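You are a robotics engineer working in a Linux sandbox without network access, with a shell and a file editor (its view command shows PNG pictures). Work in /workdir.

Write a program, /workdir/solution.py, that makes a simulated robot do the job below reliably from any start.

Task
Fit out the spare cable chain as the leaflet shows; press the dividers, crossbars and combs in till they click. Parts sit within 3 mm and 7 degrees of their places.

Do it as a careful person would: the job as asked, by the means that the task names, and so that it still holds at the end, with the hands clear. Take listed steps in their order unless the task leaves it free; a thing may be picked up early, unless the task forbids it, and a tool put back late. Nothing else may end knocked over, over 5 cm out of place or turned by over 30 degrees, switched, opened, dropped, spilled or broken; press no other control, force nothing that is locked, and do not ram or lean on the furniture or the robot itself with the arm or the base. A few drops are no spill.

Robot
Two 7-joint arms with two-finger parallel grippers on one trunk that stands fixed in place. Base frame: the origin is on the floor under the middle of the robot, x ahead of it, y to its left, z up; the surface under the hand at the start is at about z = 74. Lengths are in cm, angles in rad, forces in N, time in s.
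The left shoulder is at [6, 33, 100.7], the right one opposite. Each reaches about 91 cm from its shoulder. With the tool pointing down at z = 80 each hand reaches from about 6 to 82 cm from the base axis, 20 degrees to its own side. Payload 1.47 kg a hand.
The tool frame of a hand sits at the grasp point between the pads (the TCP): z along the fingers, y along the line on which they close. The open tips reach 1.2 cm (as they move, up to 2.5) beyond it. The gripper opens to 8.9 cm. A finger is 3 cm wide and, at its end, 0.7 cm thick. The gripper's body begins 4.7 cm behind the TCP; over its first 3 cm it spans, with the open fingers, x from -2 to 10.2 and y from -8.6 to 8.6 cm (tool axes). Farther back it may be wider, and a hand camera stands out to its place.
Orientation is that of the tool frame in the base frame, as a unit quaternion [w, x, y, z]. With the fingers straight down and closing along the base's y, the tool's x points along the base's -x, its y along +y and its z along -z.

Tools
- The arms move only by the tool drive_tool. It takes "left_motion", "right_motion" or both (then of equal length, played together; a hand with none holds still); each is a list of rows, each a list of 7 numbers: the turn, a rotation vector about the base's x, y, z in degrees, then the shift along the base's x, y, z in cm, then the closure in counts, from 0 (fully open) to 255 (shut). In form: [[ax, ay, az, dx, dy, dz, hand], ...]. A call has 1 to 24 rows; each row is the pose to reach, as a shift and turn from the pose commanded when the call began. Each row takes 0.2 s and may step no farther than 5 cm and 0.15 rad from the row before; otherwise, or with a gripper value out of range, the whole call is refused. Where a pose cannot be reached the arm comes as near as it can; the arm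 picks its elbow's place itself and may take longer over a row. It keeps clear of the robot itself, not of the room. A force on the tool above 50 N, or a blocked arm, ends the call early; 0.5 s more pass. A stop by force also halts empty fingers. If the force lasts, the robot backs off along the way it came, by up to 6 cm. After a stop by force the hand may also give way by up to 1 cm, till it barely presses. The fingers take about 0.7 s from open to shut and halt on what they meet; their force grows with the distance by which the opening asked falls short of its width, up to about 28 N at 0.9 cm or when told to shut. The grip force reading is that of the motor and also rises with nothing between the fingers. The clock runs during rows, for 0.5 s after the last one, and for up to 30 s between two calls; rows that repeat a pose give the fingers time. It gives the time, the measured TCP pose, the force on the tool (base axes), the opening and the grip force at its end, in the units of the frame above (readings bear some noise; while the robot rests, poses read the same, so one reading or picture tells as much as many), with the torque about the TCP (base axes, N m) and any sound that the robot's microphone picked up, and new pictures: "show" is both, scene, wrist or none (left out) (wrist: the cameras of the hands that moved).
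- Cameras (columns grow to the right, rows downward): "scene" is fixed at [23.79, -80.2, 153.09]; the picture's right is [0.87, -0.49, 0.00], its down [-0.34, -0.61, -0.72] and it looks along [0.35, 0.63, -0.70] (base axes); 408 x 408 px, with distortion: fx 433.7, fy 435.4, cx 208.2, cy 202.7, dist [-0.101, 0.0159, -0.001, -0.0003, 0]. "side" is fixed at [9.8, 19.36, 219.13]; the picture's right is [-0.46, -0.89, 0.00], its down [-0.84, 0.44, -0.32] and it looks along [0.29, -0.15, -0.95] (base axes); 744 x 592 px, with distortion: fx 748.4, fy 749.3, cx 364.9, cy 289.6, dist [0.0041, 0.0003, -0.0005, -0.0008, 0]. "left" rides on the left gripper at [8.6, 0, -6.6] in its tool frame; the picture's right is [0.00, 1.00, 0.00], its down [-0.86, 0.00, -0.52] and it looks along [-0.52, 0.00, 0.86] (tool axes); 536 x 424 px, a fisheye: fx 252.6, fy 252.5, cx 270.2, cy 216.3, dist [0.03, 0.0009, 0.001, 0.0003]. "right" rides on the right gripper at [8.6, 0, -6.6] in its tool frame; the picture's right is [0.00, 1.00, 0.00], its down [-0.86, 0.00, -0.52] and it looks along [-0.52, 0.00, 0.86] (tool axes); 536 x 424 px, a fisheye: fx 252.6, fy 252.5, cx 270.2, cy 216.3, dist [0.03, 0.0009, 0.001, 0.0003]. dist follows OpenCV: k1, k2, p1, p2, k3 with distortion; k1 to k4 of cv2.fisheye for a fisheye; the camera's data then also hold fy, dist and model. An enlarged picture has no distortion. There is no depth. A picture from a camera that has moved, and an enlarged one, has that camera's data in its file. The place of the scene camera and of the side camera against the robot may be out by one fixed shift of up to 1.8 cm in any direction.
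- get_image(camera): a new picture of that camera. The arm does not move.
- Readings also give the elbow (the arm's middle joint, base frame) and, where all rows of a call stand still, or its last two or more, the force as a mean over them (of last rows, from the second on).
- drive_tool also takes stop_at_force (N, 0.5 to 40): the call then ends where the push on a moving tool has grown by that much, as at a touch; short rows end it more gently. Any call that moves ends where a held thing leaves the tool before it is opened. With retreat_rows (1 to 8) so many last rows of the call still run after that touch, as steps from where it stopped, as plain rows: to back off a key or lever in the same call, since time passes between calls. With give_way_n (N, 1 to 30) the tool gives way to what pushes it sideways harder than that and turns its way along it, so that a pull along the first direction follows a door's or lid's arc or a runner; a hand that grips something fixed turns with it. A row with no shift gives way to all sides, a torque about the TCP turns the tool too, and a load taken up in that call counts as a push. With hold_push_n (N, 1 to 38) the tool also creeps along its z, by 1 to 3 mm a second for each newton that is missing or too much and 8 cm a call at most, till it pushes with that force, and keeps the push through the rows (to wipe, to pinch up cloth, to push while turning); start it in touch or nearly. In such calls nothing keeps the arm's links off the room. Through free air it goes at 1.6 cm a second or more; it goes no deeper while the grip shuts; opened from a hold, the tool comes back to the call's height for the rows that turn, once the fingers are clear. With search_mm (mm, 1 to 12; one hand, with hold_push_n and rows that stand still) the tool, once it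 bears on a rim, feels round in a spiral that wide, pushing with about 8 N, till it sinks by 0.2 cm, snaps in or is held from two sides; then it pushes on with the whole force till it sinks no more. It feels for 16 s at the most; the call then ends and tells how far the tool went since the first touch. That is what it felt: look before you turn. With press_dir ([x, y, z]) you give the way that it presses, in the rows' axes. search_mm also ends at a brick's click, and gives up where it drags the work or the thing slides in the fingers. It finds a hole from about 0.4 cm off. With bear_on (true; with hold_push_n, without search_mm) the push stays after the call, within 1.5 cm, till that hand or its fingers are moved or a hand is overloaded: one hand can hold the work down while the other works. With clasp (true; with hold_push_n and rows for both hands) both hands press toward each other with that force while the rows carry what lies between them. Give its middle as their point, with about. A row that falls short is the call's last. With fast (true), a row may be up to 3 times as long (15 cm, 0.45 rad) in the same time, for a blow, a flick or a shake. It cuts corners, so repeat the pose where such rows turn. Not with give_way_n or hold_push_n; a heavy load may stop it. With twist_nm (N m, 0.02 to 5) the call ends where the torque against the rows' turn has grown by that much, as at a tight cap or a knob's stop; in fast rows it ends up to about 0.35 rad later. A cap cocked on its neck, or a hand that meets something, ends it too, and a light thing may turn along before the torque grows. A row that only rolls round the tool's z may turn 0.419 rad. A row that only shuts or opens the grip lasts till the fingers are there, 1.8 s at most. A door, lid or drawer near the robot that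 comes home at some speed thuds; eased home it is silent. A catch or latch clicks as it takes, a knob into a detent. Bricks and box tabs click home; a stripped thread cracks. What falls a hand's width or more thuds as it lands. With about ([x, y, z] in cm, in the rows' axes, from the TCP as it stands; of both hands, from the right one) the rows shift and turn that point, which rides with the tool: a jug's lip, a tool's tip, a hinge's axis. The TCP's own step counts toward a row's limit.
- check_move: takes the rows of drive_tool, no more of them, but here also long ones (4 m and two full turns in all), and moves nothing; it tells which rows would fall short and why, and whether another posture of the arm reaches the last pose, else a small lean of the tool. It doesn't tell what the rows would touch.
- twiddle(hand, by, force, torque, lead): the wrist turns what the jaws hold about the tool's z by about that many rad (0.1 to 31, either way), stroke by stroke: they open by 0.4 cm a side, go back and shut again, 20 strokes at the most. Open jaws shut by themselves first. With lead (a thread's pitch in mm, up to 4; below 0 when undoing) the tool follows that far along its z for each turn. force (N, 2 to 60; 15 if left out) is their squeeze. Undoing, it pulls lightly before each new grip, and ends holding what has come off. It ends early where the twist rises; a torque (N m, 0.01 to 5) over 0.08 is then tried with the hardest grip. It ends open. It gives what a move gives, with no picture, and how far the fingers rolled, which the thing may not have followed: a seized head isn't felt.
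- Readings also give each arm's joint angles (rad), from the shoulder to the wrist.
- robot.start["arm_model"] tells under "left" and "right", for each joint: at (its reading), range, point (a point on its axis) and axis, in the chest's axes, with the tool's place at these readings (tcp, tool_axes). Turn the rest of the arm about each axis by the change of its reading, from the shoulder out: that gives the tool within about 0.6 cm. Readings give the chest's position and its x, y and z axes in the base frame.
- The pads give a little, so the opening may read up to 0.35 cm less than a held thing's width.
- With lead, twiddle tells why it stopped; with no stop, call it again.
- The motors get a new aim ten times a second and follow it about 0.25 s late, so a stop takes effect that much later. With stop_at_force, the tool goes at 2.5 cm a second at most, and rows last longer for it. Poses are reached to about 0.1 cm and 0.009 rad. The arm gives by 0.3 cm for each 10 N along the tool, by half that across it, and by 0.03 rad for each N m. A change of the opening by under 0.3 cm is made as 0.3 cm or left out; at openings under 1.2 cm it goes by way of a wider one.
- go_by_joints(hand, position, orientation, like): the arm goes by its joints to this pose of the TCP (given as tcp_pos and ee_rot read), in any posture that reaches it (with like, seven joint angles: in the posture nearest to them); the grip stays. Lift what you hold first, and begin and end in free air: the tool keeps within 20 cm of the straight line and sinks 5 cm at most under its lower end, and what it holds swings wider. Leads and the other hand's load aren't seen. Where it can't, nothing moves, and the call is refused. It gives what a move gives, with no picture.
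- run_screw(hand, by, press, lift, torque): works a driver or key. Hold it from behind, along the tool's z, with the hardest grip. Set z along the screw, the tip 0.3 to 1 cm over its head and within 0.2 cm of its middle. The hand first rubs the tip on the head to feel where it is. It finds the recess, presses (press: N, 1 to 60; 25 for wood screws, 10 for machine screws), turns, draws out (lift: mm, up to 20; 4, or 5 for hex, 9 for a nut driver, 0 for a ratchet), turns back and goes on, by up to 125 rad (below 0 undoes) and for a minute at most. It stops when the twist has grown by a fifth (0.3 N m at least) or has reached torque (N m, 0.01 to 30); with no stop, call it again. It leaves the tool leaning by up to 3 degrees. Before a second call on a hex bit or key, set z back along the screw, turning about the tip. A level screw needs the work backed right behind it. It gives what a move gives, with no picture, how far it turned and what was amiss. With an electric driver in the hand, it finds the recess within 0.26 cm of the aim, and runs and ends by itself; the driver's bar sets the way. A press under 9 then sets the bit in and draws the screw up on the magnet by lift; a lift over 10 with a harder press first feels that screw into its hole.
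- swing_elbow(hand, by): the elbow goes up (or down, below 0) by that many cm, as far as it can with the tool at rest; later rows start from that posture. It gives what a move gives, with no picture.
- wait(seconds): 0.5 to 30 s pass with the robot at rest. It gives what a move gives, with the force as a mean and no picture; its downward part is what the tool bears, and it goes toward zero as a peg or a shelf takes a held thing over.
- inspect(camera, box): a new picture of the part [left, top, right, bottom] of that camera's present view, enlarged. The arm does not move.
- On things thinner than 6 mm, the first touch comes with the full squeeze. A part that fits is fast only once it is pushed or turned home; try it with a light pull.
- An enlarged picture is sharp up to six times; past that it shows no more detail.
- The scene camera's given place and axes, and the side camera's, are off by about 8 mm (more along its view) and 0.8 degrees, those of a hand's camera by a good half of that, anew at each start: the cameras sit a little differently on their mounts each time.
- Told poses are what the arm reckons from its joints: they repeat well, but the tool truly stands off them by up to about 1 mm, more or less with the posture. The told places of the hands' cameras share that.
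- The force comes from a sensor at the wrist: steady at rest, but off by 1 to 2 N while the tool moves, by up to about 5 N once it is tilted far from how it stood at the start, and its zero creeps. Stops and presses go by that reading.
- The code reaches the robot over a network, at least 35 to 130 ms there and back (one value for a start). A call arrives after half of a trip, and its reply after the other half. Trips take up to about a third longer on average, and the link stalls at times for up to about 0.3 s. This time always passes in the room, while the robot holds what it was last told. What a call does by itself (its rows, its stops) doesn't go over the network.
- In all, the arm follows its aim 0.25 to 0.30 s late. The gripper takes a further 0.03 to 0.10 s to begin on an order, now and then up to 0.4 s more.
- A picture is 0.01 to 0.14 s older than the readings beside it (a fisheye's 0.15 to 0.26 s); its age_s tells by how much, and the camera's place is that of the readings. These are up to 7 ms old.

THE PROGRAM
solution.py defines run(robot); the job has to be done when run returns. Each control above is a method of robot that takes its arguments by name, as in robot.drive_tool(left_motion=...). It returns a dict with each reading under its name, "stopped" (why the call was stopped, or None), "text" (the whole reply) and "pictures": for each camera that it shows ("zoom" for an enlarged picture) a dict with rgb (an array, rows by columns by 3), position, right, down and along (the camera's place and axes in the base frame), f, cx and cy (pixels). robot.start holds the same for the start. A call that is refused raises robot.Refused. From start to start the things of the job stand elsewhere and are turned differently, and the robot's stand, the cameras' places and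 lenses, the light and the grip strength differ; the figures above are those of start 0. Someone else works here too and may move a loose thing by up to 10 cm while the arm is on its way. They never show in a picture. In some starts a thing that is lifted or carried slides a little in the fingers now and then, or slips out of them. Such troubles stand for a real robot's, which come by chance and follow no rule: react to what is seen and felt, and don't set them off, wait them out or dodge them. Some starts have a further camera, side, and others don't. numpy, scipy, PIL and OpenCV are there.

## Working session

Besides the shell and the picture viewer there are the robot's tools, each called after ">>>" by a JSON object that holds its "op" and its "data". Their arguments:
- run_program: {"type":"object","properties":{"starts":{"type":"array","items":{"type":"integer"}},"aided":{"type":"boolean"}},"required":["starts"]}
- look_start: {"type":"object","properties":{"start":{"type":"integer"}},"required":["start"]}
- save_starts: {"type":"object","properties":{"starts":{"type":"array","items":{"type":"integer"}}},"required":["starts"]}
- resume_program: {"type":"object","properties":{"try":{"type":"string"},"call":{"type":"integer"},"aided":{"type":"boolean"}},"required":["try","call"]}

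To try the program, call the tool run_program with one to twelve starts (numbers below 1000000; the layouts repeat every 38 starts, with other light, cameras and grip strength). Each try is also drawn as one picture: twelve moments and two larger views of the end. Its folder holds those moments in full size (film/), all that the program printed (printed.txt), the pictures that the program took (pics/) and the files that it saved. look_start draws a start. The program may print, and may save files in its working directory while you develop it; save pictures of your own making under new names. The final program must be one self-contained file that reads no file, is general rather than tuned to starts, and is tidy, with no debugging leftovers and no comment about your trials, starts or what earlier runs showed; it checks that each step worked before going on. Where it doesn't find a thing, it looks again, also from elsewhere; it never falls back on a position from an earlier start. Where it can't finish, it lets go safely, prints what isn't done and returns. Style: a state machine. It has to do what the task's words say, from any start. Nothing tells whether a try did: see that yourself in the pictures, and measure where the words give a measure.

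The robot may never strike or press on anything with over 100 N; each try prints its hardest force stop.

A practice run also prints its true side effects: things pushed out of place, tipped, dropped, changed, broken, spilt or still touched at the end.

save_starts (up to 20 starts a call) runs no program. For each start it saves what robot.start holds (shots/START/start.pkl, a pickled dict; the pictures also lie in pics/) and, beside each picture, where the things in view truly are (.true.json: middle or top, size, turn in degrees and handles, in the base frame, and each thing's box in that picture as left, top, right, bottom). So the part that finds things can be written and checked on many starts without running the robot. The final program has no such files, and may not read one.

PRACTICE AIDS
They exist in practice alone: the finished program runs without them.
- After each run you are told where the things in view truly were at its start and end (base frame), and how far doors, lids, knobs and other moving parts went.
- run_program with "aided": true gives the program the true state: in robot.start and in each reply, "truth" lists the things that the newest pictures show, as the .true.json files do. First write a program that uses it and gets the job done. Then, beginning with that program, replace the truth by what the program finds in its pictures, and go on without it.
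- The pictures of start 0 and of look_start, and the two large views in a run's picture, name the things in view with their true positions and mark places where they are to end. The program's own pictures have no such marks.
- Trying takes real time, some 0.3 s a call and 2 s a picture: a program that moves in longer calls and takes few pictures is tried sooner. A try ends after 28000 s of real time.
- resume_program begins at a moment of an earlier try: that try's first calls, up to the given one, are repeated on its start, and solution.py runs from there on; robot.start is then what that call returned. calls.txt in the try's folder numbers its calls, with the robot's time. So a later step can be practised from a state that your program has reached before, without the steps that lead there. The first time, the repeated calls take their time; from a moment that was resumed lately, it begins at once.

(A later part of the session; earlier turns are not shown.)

View /workdir/v/a.png

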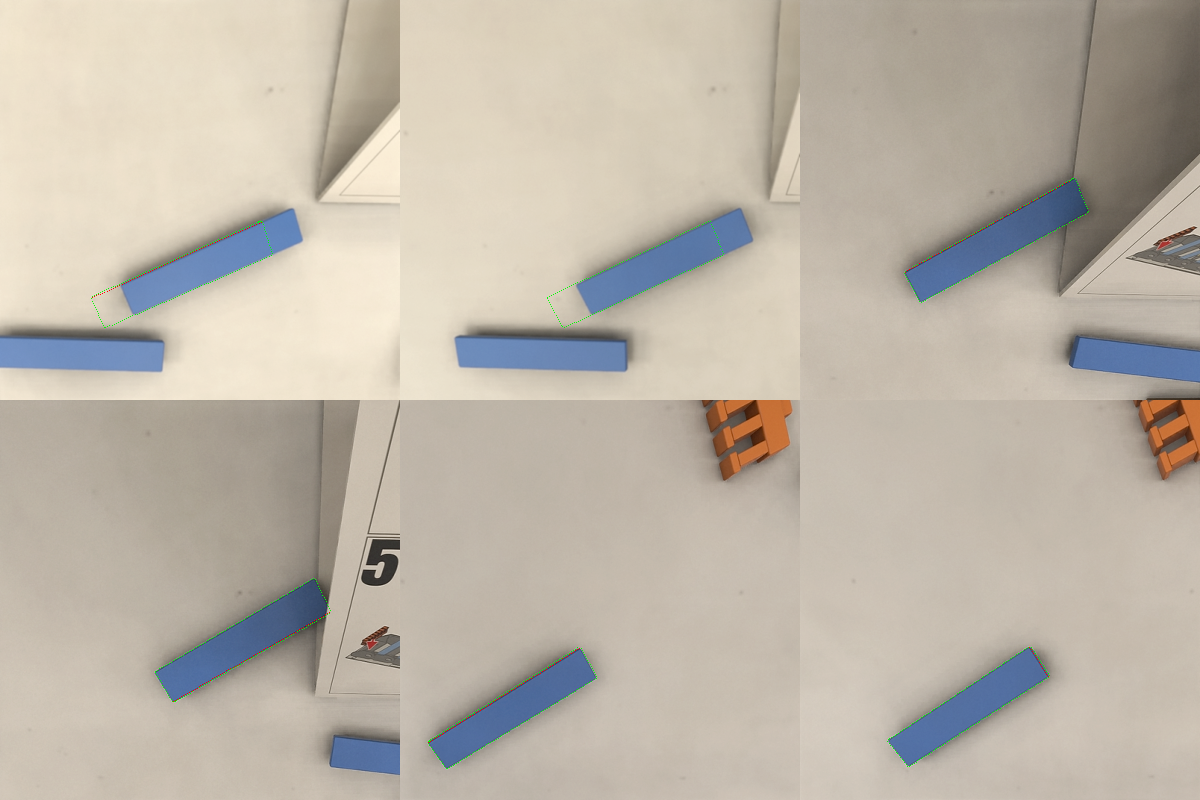

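```bash
cd /workdir && sed -n 1,356p src/d_view.py | awk '/^def (edge_samples|fit_edges|belief|apart|best_shift|search|colour_merit|merit)|^class Fit/{p=1} /^def calibrate/{p=0} p'
```

```text
def search(shape, guesses, views, spread, tints=None, keep=150, best=4, coarse=1.0):
    """The few unlike poses that match the views best, starting from many guesses; coarse scales
    the tolerances."""
    tints = tints or [None] * len(views)
    if len(guesses) > keep:
        merit = np.concatenate([match(shape, guesses[k:k + 1000], views, 0.25 * coarse, tints)
                                for k in range(0, len(guesses), 1000)])
        guesses = guesses[np.argsort(-merit)[:keep]]
    for k, tolerance in enumerate((0.3, 0.3, 0.25, 0.2, 0.15, 0.15, 0.1, 0.1, 0.07, 0.07)):
        merit, guesses = match(shape, guesses, views, tolerance * coarse, tints, spread)
        if k in (4, 7):
            guesses = guesses[np.argsort(-merit)[:max(12, len(guesses) // 2)]]
    found = []
    for T in guesses[np.argsort(-match(shape, guesses, views, 0.06 * coarse, tints))]:
        if len(found) < best and all(apart(shape, T, other) > 0.2 * coarse for other in found):
            found.append(T)
    return found


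def apart(shape, A, B):
    """How far the corners of a part lie apart in two poses, or in poses that look alike."""
    return np.linalg.norm(apply(A, shape.corners) - apply(B @ shape.alike, shape.corners), axis=2).max(1).min()


def colour_merit(shape, T, view, tint):
    """The share of the shape's outline that is filled with its colour, less the share of its rim that is."""
    inside = np.zeros(view.size[::-1], np.uint8)
    for corners in shape.solids:
        pixels = np.clip(view.project(apply(T, corners)), -1e4, 1e4)
        cv2.fillConvexPoly(inside, cv2.convexHull(np.round(pixels * 16).astype(np.int32)), 1, shift=4)
    free = view.nearness * (view.local(T[:3, 3])[2] - 0.6) < 1
    core = cv2.erode(inside, np.ones((3, 3), np.uint8)) > 0
    rim = cv2.dilate(inside, np.ones((9, 9), np.uint8)) > cv2.dilate(inside, np.ones((3, 3), np.uint8))
    filled, spilt = (tint[part & free].sum() / max((part & free).sum(), 20) for part in (core, rim))
    return filled - spilt


def belief(T, spread, axes=np.eye(4)):
    """A prior on a pose: T, with six deviations that are given along some other frame's axes."""
    turned = np.kron(np.eye(2), axes[:3, :3].T @ T[:3, :3])
    return T, turned.T @ np.diag(1 / np.square(spread)) @ turned


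def find_edges(view, pixels, normals, reach):
    """For each pixel the offset, along its normal, of the likeliest edge, and its strength."""
    step = max(0.5, reach / 12)
    along = np.arange(-np.ceil((reach + 3) / step), np.ceil((reach + 3) / step) + 1) * step
    tangents = normals[:, ::-1] * [1, -1]
    line = pixels[:, None] + normals[:, None] * along[:, None]
    profile = sum(sample(view.tone, line + tangents[:, None] * s) for s in (-1.6, 0, 1.6)) / 3
    sigma = max(0.9, 0.8 * step)
    slope = np.linalg.norm(ndimage.gaussian_filter1d(profile, sigma / step, axis=1, order=1), axis=2)
    slope *= sigma / step
    left, mid, right = slope[:, :-2], slope[:, 1:-1], slope[:, 2:]
    near = np.exp(-0.5 * (along[1:-1] / (0.6 * reach)) ** 2) * (np.abs(along[1:-1]) <= reach)
    merit = (mid > left) * (mid >= right) * near * mid / (mid + 0.4)
    k, rows = merit.argmax(1), np.arange(len(pixels))
    left, mid, right = left[rows, k], mid[rows, k], right[rows, k]
    offset = along[k + 1] + step * 0.5 * (left - right) / np.minimum(left - 2 * mid + right, -1e-6)
    found = merit[rows, k] > 0
    return np.where(found, offset, 0), np.where(found, mid, 0)


def edge_samples(shape, T, view, limit=400):
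    """Edge points (body frame) that the view should show, their image normals, and which are outlines."""
    def choose(points):
        shown = np.flatnonzero(view.shows(apply(T, points)))
        return shown[evenly(len(shown), limit)]

    points, tangents, _, outline = shape.seen_edges(apply(inverse(T), view.eye), choose)
    line = view.project(apply(T, points + 0.01 * tangents)) - view.project(apply(T, points))
    return points, unit(line)[:, ::-1] * [1, -1], outline


def best_shift(shape, T, views, spread, step):
    """T, shifted within about twice the spread (base axes) to where its edges meet most of the views' edges."""
    grid = np.stack(np.meshgrid(*[step * np.arange(-n, n + 1) for n in np.round(2 * np.array(spread) / step)]), -1)
    grid = grid.reshape(-1, 1, 3)
    merit, total = np.zeros(len(grid)), 20
    for view in views:
        points, normals, _ = edge_samples(shape, T, view, 200)
        if len(points):
            layer = np.round(np.arctan2(normals[:, 1], normals[:, 0]) * EDGE_BINS / np.pi).astype(int) % EDGE_BINS
            points = apply(T, points)
            u, v = np.moveaxis(np.clip(view.project(points + grid) + 0.5, 0, view.size - 1).astype(int), -1, 0)
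            reach = max(1.0, 0.6 * step * view.scale(points.mean(0)))
            merit += (1 / (1 + (view.edge_maps[layer, v, u] / reach) ** 2)).sum(1)
            total += len(points)
    return shift(grid[np.argmax(merit / total - 0.01 * ((grid[:, 0] / spread) ** 2).sum(1)), 0]) @ T


class Fit:
    """A body's pose T, the share of its edges that the pictures confirm, and the number of edge points seen."""

    def __init__(self, T, score, count, information):
        self.T, self.score, self.count, self.information = T, score, count, information


def fit_edges(shapes, T, views, reaches, prior, play=0.0):
    """Refine a pose on the views. shapes: the body, or one for each view; reaches: search widths
    (cm) of the rounds; prior: a belief; play: how far (cm) each view may sit off its place."""
    shapes = shapes if isinstance(shapes, list) else [shapes] * len(views)
    centre, firmness = prior
    n = 6 + 2 * len(views)
    slide = np.zeros((len(views), 2))
    for k, reach in enumerate(reaches):
        if k < 2:
            samples = [edge_samples(shape, T, view) for shape, view in zip(shapes, views)]
        seen = []
        for view, (points, normals, outline), moved in zip(views, samples, slide):
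            if len(points) < 8:
                seen.append(None)
                continue
            scale = view.scale(apply(T, points).mean(0))
            pixels = view.project(apply(T, points)) + moved
            width = max(2.0, reach * scale)
            offset, strength = find_edges(view, pixels, normals, width)
            seen.append((pixels + normals * offset[:, None], strength, scale, width))
        for _ in range(3):
            H, g = np.zeros((n, n)), np.zeros(n)
            good = total = 0
            for j, (view, (points, normals, outline), data) in enumerate(zip(views, samples, seen)):
                own = slice(6 + 2 * j, 8 + 2 * j)
                stiffness = 1 / (play * data[2] + 1e-3) ** 2 if data else 1.0
                H[own, own] += stiffness * np.eye(2)
                g[own] -= stiffness * slide[j]
                if not data:
                    continue
                target, strength, scale, width = data
                world, worth = apply(T, points), np.where(outline, 1, 0.4)
                miss = ((target - view.project(world) - slide[j]) * normals).sum(1)
                J = np.zeros((len(miss), n))
                J[:, :6] = edge_jacobian(view.f, view.T[:3, :3].T @ T[:3, :3], points, view.local(world), normals)
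                J[:, own] = normals
                sigma = 0.3 * width
                w = worth * (strength / (strength + 0.25) / (1 + (miss / sigma) ** 2) / (2 * sigma)) ** 2
                w *= min(1.0, 60 / worth.sum())
                H += J.T @ (J * w[:, None])
                g += J.T @ (w * miss)
                hit = np.exp(-0.5 * (miss / max(0.8, 0.03 * scale)) ** 2) * np.minimum(strength / 0.15, 1)
                good, total = good + hit @ worth, total + worth.sum()
            information = H[:6, :6] - H[:6, 6:] @ np.linalg.solve(H[6:, 6:], H[6:, :6])
            H[:6, :6] += firmness
            g[:6] -= firmness @ untwist(inverse(centre) @ T)
            step = np.linalg.solve(H, g)
            T = T @ twist(step[:6])
            slide += step[6:].reshape(-1, 2)
    return Fit(T, good / max(total, 30), total, information)
```

```bash
cd /workdir && ls && wc -l src/*.py && cat build.py && cat src/a_base.py src/e_world.py
```

```text
ba.py
build.py
chain13.pkl
chainfit.py
collect.py
dev.py
dv.py
e1.py
e2.py
e3.py
e4.py
e5.py
ed.py
fing.py
hooks.py
kin0.py
lg.sh
lib0.py
lib1.py
lib2.py
mksee.py
mont.py
o1.txt
o2.txt
old
pics
pk.py
pk2.py
pv.pkl
rp.py
rs.sh
runs
sb.sh
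sc.py
see
see.out
shots
solution.py
src
start0
t.py
t10.py
t2.py
t3.py
t4.py
t5.py
t6.py
t8.py
t9.py
tsee.py
tsee2.py
tsee3.py
v
worlds
x.py
x_survey.py
    97 src/a_base.py
   151 src/b_shape.py
   132 src/c_models.py
   356 src/d_view.py
   355 src/e_world.py
   262 src/f_arm.py
   509 src/g_plan.py
   479 src/h_job.py
  2341 total
import glob,sys
src=''.join(open(f).read() for f in sorted(glob.glob('/workdir/src/*.py')))
if len(sys.argv)>1:
    src="import os\nos.environ['OMP_NUM_THREADS']=os.environ['OPENBLAS_NUM_THREADS']='1'\n"+src+''.join('\n\n'+open(f).read() for f in ['/workdir/hooks.py']+[a for a in sys.argv[1:] if a.endswith('.py')])
open('/workdir/solution.py','w').write(src)
compile(src,'solution.py','exec'); print(len(src.split('\n')),'lines')
"""Fit out the spare cable chain: four dividers, two shelves, five crossbars, two combs.

The hand cameras are calibrated on their own fingers and survey the table. Parts are located by
fitting their edges to the pictures, grasps are planned against a height map, and a part that
does not lie as it has to go in is passed from one hand to the other. A state machine (Job)
leads each part through look, pick, pass, set, press and check.
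"""
import itertools
from functools import cached_property, lru_cache

import cv2
import numpy as np
from scipy import ndimage
from scipy.spatial import ConvexHull
from scipy.spatial.transform import Rotation

# ---------------------------------------------------------------------------
# Poses are 4 x 4 matrices (or stacks of them) in the base frame; lengths are in cm.
# ---------------------------------------------------------------------------
HANDS = ("left", "right")
X, Y, Z = np.eye(3)
RANDOM = np.random.default_rng(0)


def unit(v):
    v = np.asarray(v, float)
    return v / np.maximum(np.linalg.norm(v, axis=-1, keepdims=True), 1e-12)


def pose(rot=np.eye(3), pos=np.zeros(3)):
    rot, pos = np.asarray(rot), np.asarray(pos)
    T = np.zeros(np.broadcast_shapes(rot.shape[:-2], pos.shape[:-1]) + (4, 4))
    T[..., :3, :3], T[..., :3, 3], T[..., 3, 3] = rot, pos, 1
    return T


def shift(*pos):
    return pose(pos=np.hstack(pos))


def twist(v):
    """The pose of a rotation vector v[:3] (rad) and a shift v[3:]."""
    v = np.array(v, float)
    return pose(Rotation.from_rotvec(v[..., :3]).as_matrix(), v[..., 3:])


def untwist(T):
    return np.concatenate([Rotation.from_matrix(T[..., :3, :3]).as_rotvec(), T[..., :3, 3]], -1)


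def turn(axis, degrees):
    return pose(Rotation.from_rotvec(np.radians(degrees)[..., None] * unit(axis)).as_matrix())


def inverse(T):
    R = np.swapaxes(T[..., :3, :3], -1, -2)
    return pose(R, -(R @ T[..., :3, 3:])[..., 0])


def apply(T, points):
    moved = np.asarray(points, float) @ np.swapaxes(T[..., :3, :3], -1, -2)
    return moved + (T[:3, 3] if T.ndim == 2 else T[:, None, :3, 3])


def frame(z, y, pos=np.zeros(3)):
    """The pose whose z axis is z and whose y axis is as near y as can be."""
    z = unit(z)
    x = unit(np.cross(y, z))
    return pose(np.stack(np.broadcast_arrays(x, np.cross(z, x), z), -1), pos)


def gap(A, B):
    """Distance (cm) and angle (degrees) between two poses."""
    v = untwist(inverse(A) @ B)
    return np.linalg.norm(v[..., 3:], axis=-1), np.degrees(np.linalg.norm(v[..., :3], axis=-1))


def blend(A, B, share):
    """The pose (or poses) that share of the way from A to B."""
    share = np.asarray(share, float)[..., None]
    v = Rotation.from_matrix(B[:3, :3] @ A[:3, :3].T).as_rotvec()
    return pose(Rotation.from_rotvec(v * share).as_matrix() @ A[:3, :3], A[:3, 3] + share * (B - A)[:3, 3])


def angle(a, b):
    return np.degrees(np.arccos(np.clip((unit(a) * unit(b)).sum(-1), -1, 1)))


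def scatter(T, spread, count):
    """T itself and random poses round it; spread holds six deviations in T's own frame."""
    steps = RANDOM.normal(size=(count, 6)) * spread
    steps[0] = 0
    return T @ twist(steps)


DOWN = turn(Y, 180)
HALF_TURN = turn(Z, 180)


# ---------------------------------------------------------------------------
# What stands and lies on the table
# ---------------------------------------------------------------------------
TABLE = 74.0
AREA = np.array([[24.0, -66.0], [102.0, 68.0]])     # corners of the table's top
PLANAR = [0.002, 0.002, 0.2, 1.5, 1.5, 0.05]        # play of a thing that stands on it
PATCH_CELL = 0.25


class Kind:
    """A sort of thing. rests: the ways in which it lies on a flat top."""

    def __init__(self, name, shape, colour, count, rests=()):
        self.name, self.shape, self.colour, self.count, self.rests = name, shape, colour, count, rests


DIVIDERS = Kind("divider", DIVIDER, "grey", 4, [turn(X, 97), turn(Y, 90)])
SHELVES = Kind("shelf", SHELF, "yellow", 2, [np.eye(4)])
CROSSBARS = Kind("crossbar", CROSSBAR, "blue", 5, [np.eye(4), turn(Y, 180), turn(Y, 90)])
COMBS = Kind("comb", COMB, "orange", 2, [turn(Y, 90)])
PARTS = (SHELVES, COMBS, CROSSBARS, DIVIDERS)
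FIXTURES = (Kind("leaflet", LEAFLET, None, 1), Kind("divider holder", DIVIDER_HOLDER, "wood", 1),
            Kind("comb holder", COMB_HOLDER, "wood", 1))


class Thing:
    def __init__(self, kind, T):
        self.kind, self.shape, self.T = kind, kind.shape, T
        self.seat = None        # once it is fitted
        self.shaken = False     # whether it may have come loose since
        self.setbacks = 0
        self.misses = []        # the tool poses with which it could not be picked up
        self.jams = []          # the ways in which it could not be shoved

    @property
    def place(self):
        return self.T[:3, 3]


class Relief:
    """A height map of some bodies on the table."""
    CELL = 0.15

    def __init__(self, bodies, floor=TABLE):
        self.heights = np.full(np.ceil((AREA[1] - AREA[0]) / self.CELL).astype(int)[::-1], floor, np.float32)
        self.grown = {0: self.heights}
        for shape, T in bodies:
            for corners, faces in zip(shape.solids, shape.faces):
                tops = faces @ inverse(T)
                tops = tops[tops[:, 2] > 0.1]
                tops = -tops / tops[:, 2:3]
                corners = apply(T, corners)
                slopes = np.c_[tops[:, :2] * self.CELL, tops[:, :2] @ AREA[0] + tops[:, 3]]
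                paint(self.heights, (corners[:, :2] - AREA[0]) / self.CELL,
                      np.vstack([slopes, [0, 0, corners[:, 2].max()]]))

    def clearance(self, points, margin=0.0):
        """How high the points lie over whatever is within margin of them sideways."""
        cells = round(margin / self.CELL)
        if cells not in self.grown:
            disc = cv2.getStructuringElement(cv2.MORPH_ELLIPSE, (2 * cells + 1,) * 2)
            self.grown[cells] = cv2.dilate(self.heights, disc)
        rows, columns = self.heights.shape
        u, v = (np.clip((points[..., k] - (AREA[0, k] - self.CELL / 2)) / self.CELL, 0, n - 1).astype(np.int32)
                for k, n in ((0, columns), (1, rows)))
        return points[..., 2] - self.grown[cells].take(v * columns + u)

    def settled(self, shape, poses):
        """The poses, raised or lowered till the shape rests on the relief."""
        poses = poses.copy()
        poses[:, 2, 3] -= self.clearance(apply(poses, shape.skin(shape.radius / 3))).min(1)
        return poses


def patches(views, colour, height, least):
    """The patches of a colour in the plane at that height, as arrays of points, the largest first."""
    xs, ys = (np.arange(a, b, PATCH_CELL) for a, b in AREA.T)
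    grid = np.stack(np.broadcast_arrays(xs[:, None], ys, height), -1)
    tinted, seen = np.zeros((2, *grid.shape[:2]))
    for view in views:
        reach = view.on_plane(box((0, view.size[0]), (0, view.size[1]), 0)[:, :2], height)[:, :2]
        low, high = (np.maximum((bound - AREA[0]) / PATCH_CELL, 0).astype(int) for bound in (reach.min(0), reach.max(0)))
        part = np.s_[low[0]:high[0], low[1]:high[1]]
        if grid[part].size:
            shown = view.shows(grid[part])
            tinted[part] += shown * sample(view.tint(colour), view.project(grid[part]))
            seen[part] += shown
    mask = cv2.morphologyEx((tinted > 0.4 * seen + 0.01).astype(np.uint8), cv2.MORPH_OPEN, np.ones((2, 2), np.uint8))
    count, labels = cv2.connectedComponents(cv2.dilate(mask, np.ones((3, 3), np.uint8)))
    labels *= mask
    sizes = np.bincount(labels.ravel(), minlength=count) * PATCH_CELL ** 2
    return [grid[labels == k] for k in 1 + np.argsort(-sizes[1:]) if sizes[k] >= least]


def rectangle(points, sides):
    """The pose of the rectangle (sides along its x and y) that covers most of the points, and their area."""
    best = (0, None)
    size = np.round(np.array(sides) / PATCH_CELL).astype(int)
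    for T in turn(Z, np.arange(-90, 90, 2.0)):
        flat = (points @ T[:3, :3])[:, :2]
        low = flat.min(0)
        bins = [np.arange(a, b + 2 * PATCH_CELL, PATCH_CELL) for a, b in zip(low, flat.max(0))]
        counts = np.histogram2d(*flat.T, bins)[0].astype(np.float32)
        covered = cv2.boxFilter(counts, -1, tuple(map(int, size[::-1])), normalize=False, borderType=cv2.BORDER_CONSTANT)
        if covered.max() > best[0]:
            middle = np.argwhere(covered >= 0.998 * covered.max()).mean(0)
            best = covered.max(), T @ shift(low + (middle + 0.25) * PATCH_CELL, 0)
    return best[1], best[0] * PATCH_CELL ** 2


class World:
    def __init__(self):
        self.chain = self.anchor = None     # the chain's pose: as the latest close view shows it, and as surveyed
        self.things = []

    def of(self, kind):
        return [thing for thing in self.things if thing.kind is kind]

    def loose(self):
        return [thing for thing in self.things if thing.kind in PARTS and thing.seat is None]

    def missing(self):
        return self.chain is None or any(len(self.of(kind)) < kind.count for kind in PARTS + FIXTURES)

    def strays(self):
        """The loose parts that lie in or on the chain."""
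        return [thing for thing in self.loose() if
                (np.abs(apply(inverse(self.chain) @ thing.T, thing.shape.skin(1.0))[:, :2]) < [5.2, 20.5]).all(1).any()]

    def burdens(self, thing):
        """The loose parts that lie on top of this one."""
        own = Relief([(thing.shape, thing.T)], TABLE - 9)
        return [other for other in self.loose() if other is not thing and other.place[2] > thing.place[2]
                and (own.clearance(apply(other.T, other.shape.skin(0.4))) < 8).mean() > 0.04]

    def crowding(self, thing):
        """How high, on average, the things round a part stand over the table."""
        points = apply(thing.T, thing.shape.skin(1.0))
        return (points[:, 2] - self.relief(thing).clearance(points, 2.4)).mean() - TABLE

    def bodies(self, skip=None, near=None, within=0.0):
        found = [(thing.shape, thing.T) for thing in self.things if thing is not skip]
        if self.chain is not None:
            found += [(CHAIN_FLOOR, self.chain), (CHAIN_WALLS, self.chain)]
        return [(shape, T) for shape, T in found
                if near is None or np.linalg.norm(T[:3, 3] - near) < shape.radius + within]

    def relief(self, skip=None):
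        return Relief(self.bodies(skip))

    def best_views(self, views, shape, T, scale, count, skip=None, slack=1.5):
        """Cuts of the views that show most of the shape at T."""
        points = apply(T, shape.skin(shape.radius / 3))
        blockers = self.bodies(skip, T[:3, 3], shape.radius + 12)
        rated = []
        for view in sorted(views, key=lambda v: -v.holds(v.project(points)).mean())[:count + 3]:
            cut = view.cut(T[:3, 3], shape.radius + slack, scale, blockers)
            if cut:
                share = cut.shows(points, 0.5).mean()
                rated.append((share, share * view.scale(T[:3, 3]) ** 0.5 * unit(view.eye - T[:3, 3])[2], cut))
        return [cut for share, _, cut in sorted(rated, key=lambda r: -r[1]) if share > 0.2][:count]

    def update(self, views):
        """Check what is known against views of (part of) the table, and look for what is missing."""
        if self.chain is None and not self.find_chain(views):
            return
        self.things = [thing for thing in self.things if thing.seat is not None or self.confirm(thing, views)]
        for kind in FIXTURES:
            if not self.of(kind):
                self.find_fixture(kind, views)
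        for least in (0.7, 0.5):
            for kind in PARTS:
                while len(self.of(kind)) < kind.count and self.find_parts(kind, views, least):
                    pass

    def confirm(self, thing, views):
        """Whether the thing may still be where it was."""
        shape = thing.shape
        cuts = self.best_views(views, shape, thing.T, 14, 2, thing)
        points = apply(thing.T, shape.skin(shape.radius / 3))
        if not cuts or cuts[0].shows(points, 0.5).mean() < 0.6:
            return True
        spread = [0.1] * 3 + [0.3] * 3 if thing.kind.rests else PLANAR
        fit = fit_edges(shape, thing.T, cuts, (0.4, 0.25, 0.15, 0.1), belief(thing.T, spread), 0.1)
        if fit.score > 0.5 and apart(shape, fit.T, thing.T) > 0.4:
            thing.T = fit.T
        return fit.score > 0.5

    def verify(self, thing, T, view, spread):
        """The fit of a thing in one close view, within about the spread (base axes) of T; None if
        the view shows too little of it."""
        cut = view.cut(T[:3, 3], thing.shape.radius + 1.5, 40, self.bodies(thing, T[:3, 3], 15))
        if not cut or cut.shows(apply(T, thing.shape.skin(thing.shape.radius / 5)), 0.5).mean() < 0.3:
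            return None
        T = best_shift(thing.shape, T, [cut], spread, 0.06)
        return fit_edges(thing.shape, T, [cut], (0.15, 0.12, 0.08, 0.06, 0.05), belief(T, [0.03] * 3 + list(spread)))

    def relocate(self, thing, views):
        """Refine a loose part's pose, and what stands near it, on close views. Tells whether it is there."""
        shape, kind = thing.shape, thing.kind
        if (np.abs(apply(inverse(self.chain), thing.place)[:2]) < [11, 25]).all():
            self.refit_chain(views, thing.place, None)
        ground = Ground(self, thing)
        guesses = [thing.T]
        fresh = self.fit_patch(kind, apply(thing.T, shape.skin(0.5)), views, ground, thing)
        guesses += [fresh.T] if fresh else []
        fits = []
        for guess in guesses:
            cuts = self.best_views(views, shape, guess, 30, 2, thing)
            if cuts:
                fits.append(ground.fit(kind, guess, cuts, [cut.tint(kind.colour) for cut in cuts]))
        fit = max(fits, key=lambda f: f.score, default=None)
        if fit is None or fit.score < 0.5:
            return False
        thing.T = fit.T
        thing.score = fit.score
        return True

    def refit_chain(self, views, place, skip):
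        """Refine the chain's pose on what close views show of it round a place."""
        blockers = [body for body in self.bodies(skip, place, 20) if body[0] is not CHAIN_FLOOR]
        cuts = list(filter(None, (view.cut(place, 10, 30, blockers) for view in views)))
        start = best_shift(CHAIN_FLOOR, self.anchor, cuts, [0.25, 0.25, 0.08], 0.07)
        fit = fit_edges(CHAIN_FLOOR, start, cuts, (0.12, 0.1, 0.08, 0.06, 0.05),
                        belief(self.anchor, [0.002, 0.002, 0.004, 0.2, 0.2, 0.05]), 0.03 * (len(cuts) > 1))
        good = fit.score > 0.35 and fit.count > 60
        if good:
            self.chain = fit.T
            for thing in self.things:
                if thing.seat is not None:
                    thing.T = self.chain @ thing.seat
        return good

    def find_chain(self, views):
        for patch in patches([view.reduced(0.4) for view in views], "black", TABLE + 2.5, 150):
            guess, area = rectangle(patch, (11.6, 40.7))
            if area > 0.6 * len(patch) * PATCH_CELL ** 2:
                guess = shift(0, 0, TABLE) @ guess
                cuts = self.best_views(views, CHAIN_FLOOR, guess, 12, 6)
                fits = []
                for start in guess @ pose(pos=[[-1, 0, 0], [0, 0, 0], [1, 0, 0]]):
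                    walled = [cut.reduced(1, [(CHAIN_WALLS, start)]) for cut in cuts]
                    fits.append(fit_edges(CHAIN_FLOOR, start, walled, (1.2, 0.8, 0.5, 0.3, 0.15, 0.1),
                                          belief(start, PLANAR), 0.05))
                fit = max(fits, key=lambda f: f.score)
                if fit.score > 0.35:
                    self.chain = self.anchor = pose(fit.T[:3, :3], [*fit.T[:2, 3], TABLE])
                    return True
        return False

    def find_fixture(self, kind, views):
        shape, guesses = kind.shape, []
        if kind.colour:
            sides = np.ptp(shape.corners, axis=0)[:2]
            small = [view.reduced(0.4, self.bodies()) for view in views]
            for patch in patches(small, kind.colour, TABLE + 1.3, 0.5 * sides.prod()):
                T, area = rectangle(patch, sides)
                if area > 0.55 * sides.prod():
                    guesses += list(shift(0, 0, TABLE) @ T @ shape.alike)
        else:
            spots = [[x, y, TABLE] for x in np.arange(80, 102, 1.5) for y in np.arange(-30, 35, 2.0)]
            grid = (pose(pos=spots)[:, None] @ turn(Z, np.arange(-21, 22, 3.0))).reshape(-1, 4, 4)
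            cuts = self.best_views(views, shape, shift(np.mean(spots, 0)), 3, 6, slack=15)
            guesses = search(shape, grid, cuts, PLANAR, None, 60, 3, 4.0) if cuts else []
        fits = [fit_edges(shape, T, self.best_views(views, shape, T, 10, 4), (0.8, 0.5, 0.3, 0.15, 0.1),
                          belief(T, PLANAR), 0.3) for T in guesses]
        fit = max(fits, key=lambda f: f.score, default=None)
        if fit and fit.score > (0.3 if kind.colour else 0.45):
            self.things.append(Thing(kind, fit.T))
            self.things[-1].score = fit.score

    def find_parts(self, kind, views, least):
        """Fit the part to the patches of its colour that nothing known explains, and keep the fits
        that score at least that much. Tells whether there were any."""
        height = TABLE + (2.2 if kind is SHELVES else 1.2)
        small = [view.reduced(0.5, [body for body in self.bodies() if body[0] is LEAFLET]) for view in views]
        taken = Relief([(thing.shape, thing.T) for thing in self.of(kind)], TABLE - 1)
        smallest = 0.1 * kind.shape.radius ** 2
        rest = [patch[taken.clearance(patch, 0.9) > height - TABLE + 0.5]
                for patch in patches(small, kind.colour, height, smallest)[:kind.count + 8]]
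        ground, known = Ground(self), len(self.things)
        fits = [self.fit_patch(kind, patch, views, ground) for patch in rest if len(patch) * PATCH_CELL ** 2 > smallest]
        for fit in sorted(filter(None, fits), key=lambda f: -f.score):
            free = all(apart(kind.shape, fit.T, other.T) > 1.5 for other in self.of(kind))
            if DEBUG: print("   cand", kind.name, fit.T[:3, 3].round(1), "%.2f" % fit.score, fit.terms)
            if fit.score > least and free and len(self.of(kind)) < kind.count:
                self.things.append(Thing(kind, fit.T))
                self.things[-1].score = fit.score
        return len(self.things) > known

    def fit_patch(self, kind, patch, views, ground, skip=None):
        """The likeliest pose of a part on a patch: lying flat if that fits well, else leaning."""
        shape, middle = kind.shape, patch.mean(0)
        doubt = 0.15 + 0.5 * max(0.0, shape.radius - np.linalg.norm(patch - middle, axis=1).max())
        cuts = self.best_views(views, shape, shift(middle), 14, 3, skip, np.ptp(patch, axis=0).max() / 4 + doubt)
        if not cuts:
            return None
        tints = [cut.tint(kind.colour) for cut in cuts]
        rounds = [(np.repeat(turn(Z, np.arange(0, 360, 6.0)) @ rest, 30, 0), ground.fixed, 60) for rest in kind.rests]
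        rounds.append((pose(Rotation.random(8000, RANDOM).as_matrix()), ground.whole, 200))
        best = None
        for turns, relief, keep in rounds:
            spots = middle + (patch[RANDOM.choice(len(patch), len(turns))] - middle) * RANDOM.random((len(turns), 1))
            guesses = relief.settled(shape, pose(pos=RANDOM.normal(spots, doubt)) @ turns)
            for guess in search(shape, guesses, cuts[:2], [0.3] * 3 + [0.5] * 3, tints[:2], keep, 3, 1.5):
                fit = ground.fit(kind, guess, cuts, tints)
                best = fit if best is None or fit.score > best.score else best
            if best.score > 0.8:
                break
        return best


class Ground:
    """What a loose part may rest on: the fixtures, or these and the other parts."""

    def __init__(self, world, skip=None):
        loose = [thing.shape for thing in world.things if thing.kind in PARTS]
        self.fixed = Relief([body for body in world.bodies() if body[0] not in loose])
        self.whole = world.relief(skip)

    def unrest(self, shape, T):
        """By how much (cm) the shape at T sinks into the fixtures, or lacks support round its centre of mass."""
        points = apply(T, shape.skin(shape.radius / 8))
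        ways = turn(Z, np.arange(0, 360, 30.0))[:, :3, 0]
        beyond = (points - apply(T, shape.middle)) @ ways.T > -0.1
        lacking = np.where(beyond, self.whole.clearance(points, 0.15)[:, None], 9).min(0).max()
        return max(lacking - 0.15, -np.percentile(self.fixed.clearance(points), 4) - 0.15, 0)

    def fit(self, kind, guess, cuts, tints):
        """Refine a loose part's pose, both free and laid flat, and rate how well it fits and rests."""
        shape = kind.shape
        reaches = np.geomspace(0.35, 1.8 / max(cut.scale(guess[:3, 3]) for cut in cuts), 5)
        points = apply(guess, shape.skin(shape.radius / 3))
        level_ground = np.ptp(points[:, 2] - self.whole.clearance(points, 0.3)) < 0.1
        priors = [(belief(guess, [0.15] * 3 + [0.3] * 3), 0.15 if level_ground else 0.03)]
        for rank, rest in enumerate(kind.rests):
            ups = (rest @ shape.alike)[:, 2, :3] @ guess[:3, :3].T
            up = ups[ups[:, 2].argmax()]
            if angle(up, Z) < 35:
                level = turn(np.cross(up, Z), angle(up, Z))[:3, :3]
                flat = self.fixed.settled(shape, pose(level @ guess[:3, :3], guess[:3, 3])[None])[0]
                priors.append((belief(flat, [0.005, 0.005, 0.2, 0.5, 0.5, 0.05]), 0.05 * (rank > 0)))
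        fits = []
        for prior, odds in priors:
            fit = fit_edges(shape, prior[0], cuts, reaches, prior, 0.05)
            colour = np.mean([colour_merit(shape, fit.T, cut, tint) for cut, tint in zip(cuts, tints)])
            fit.terms = np.round([fit.score, colour, self.unrest(shape, fit.T), odds], 2)
            fit.score = 0.7 * fit.score + 0.3 * colour - 0.25 * min(self.unrest(shape, fit.T), 1) - odds
            fits.append(fit)
        return max(fits, key=lambda f: f.score)


DEBUG = False
```

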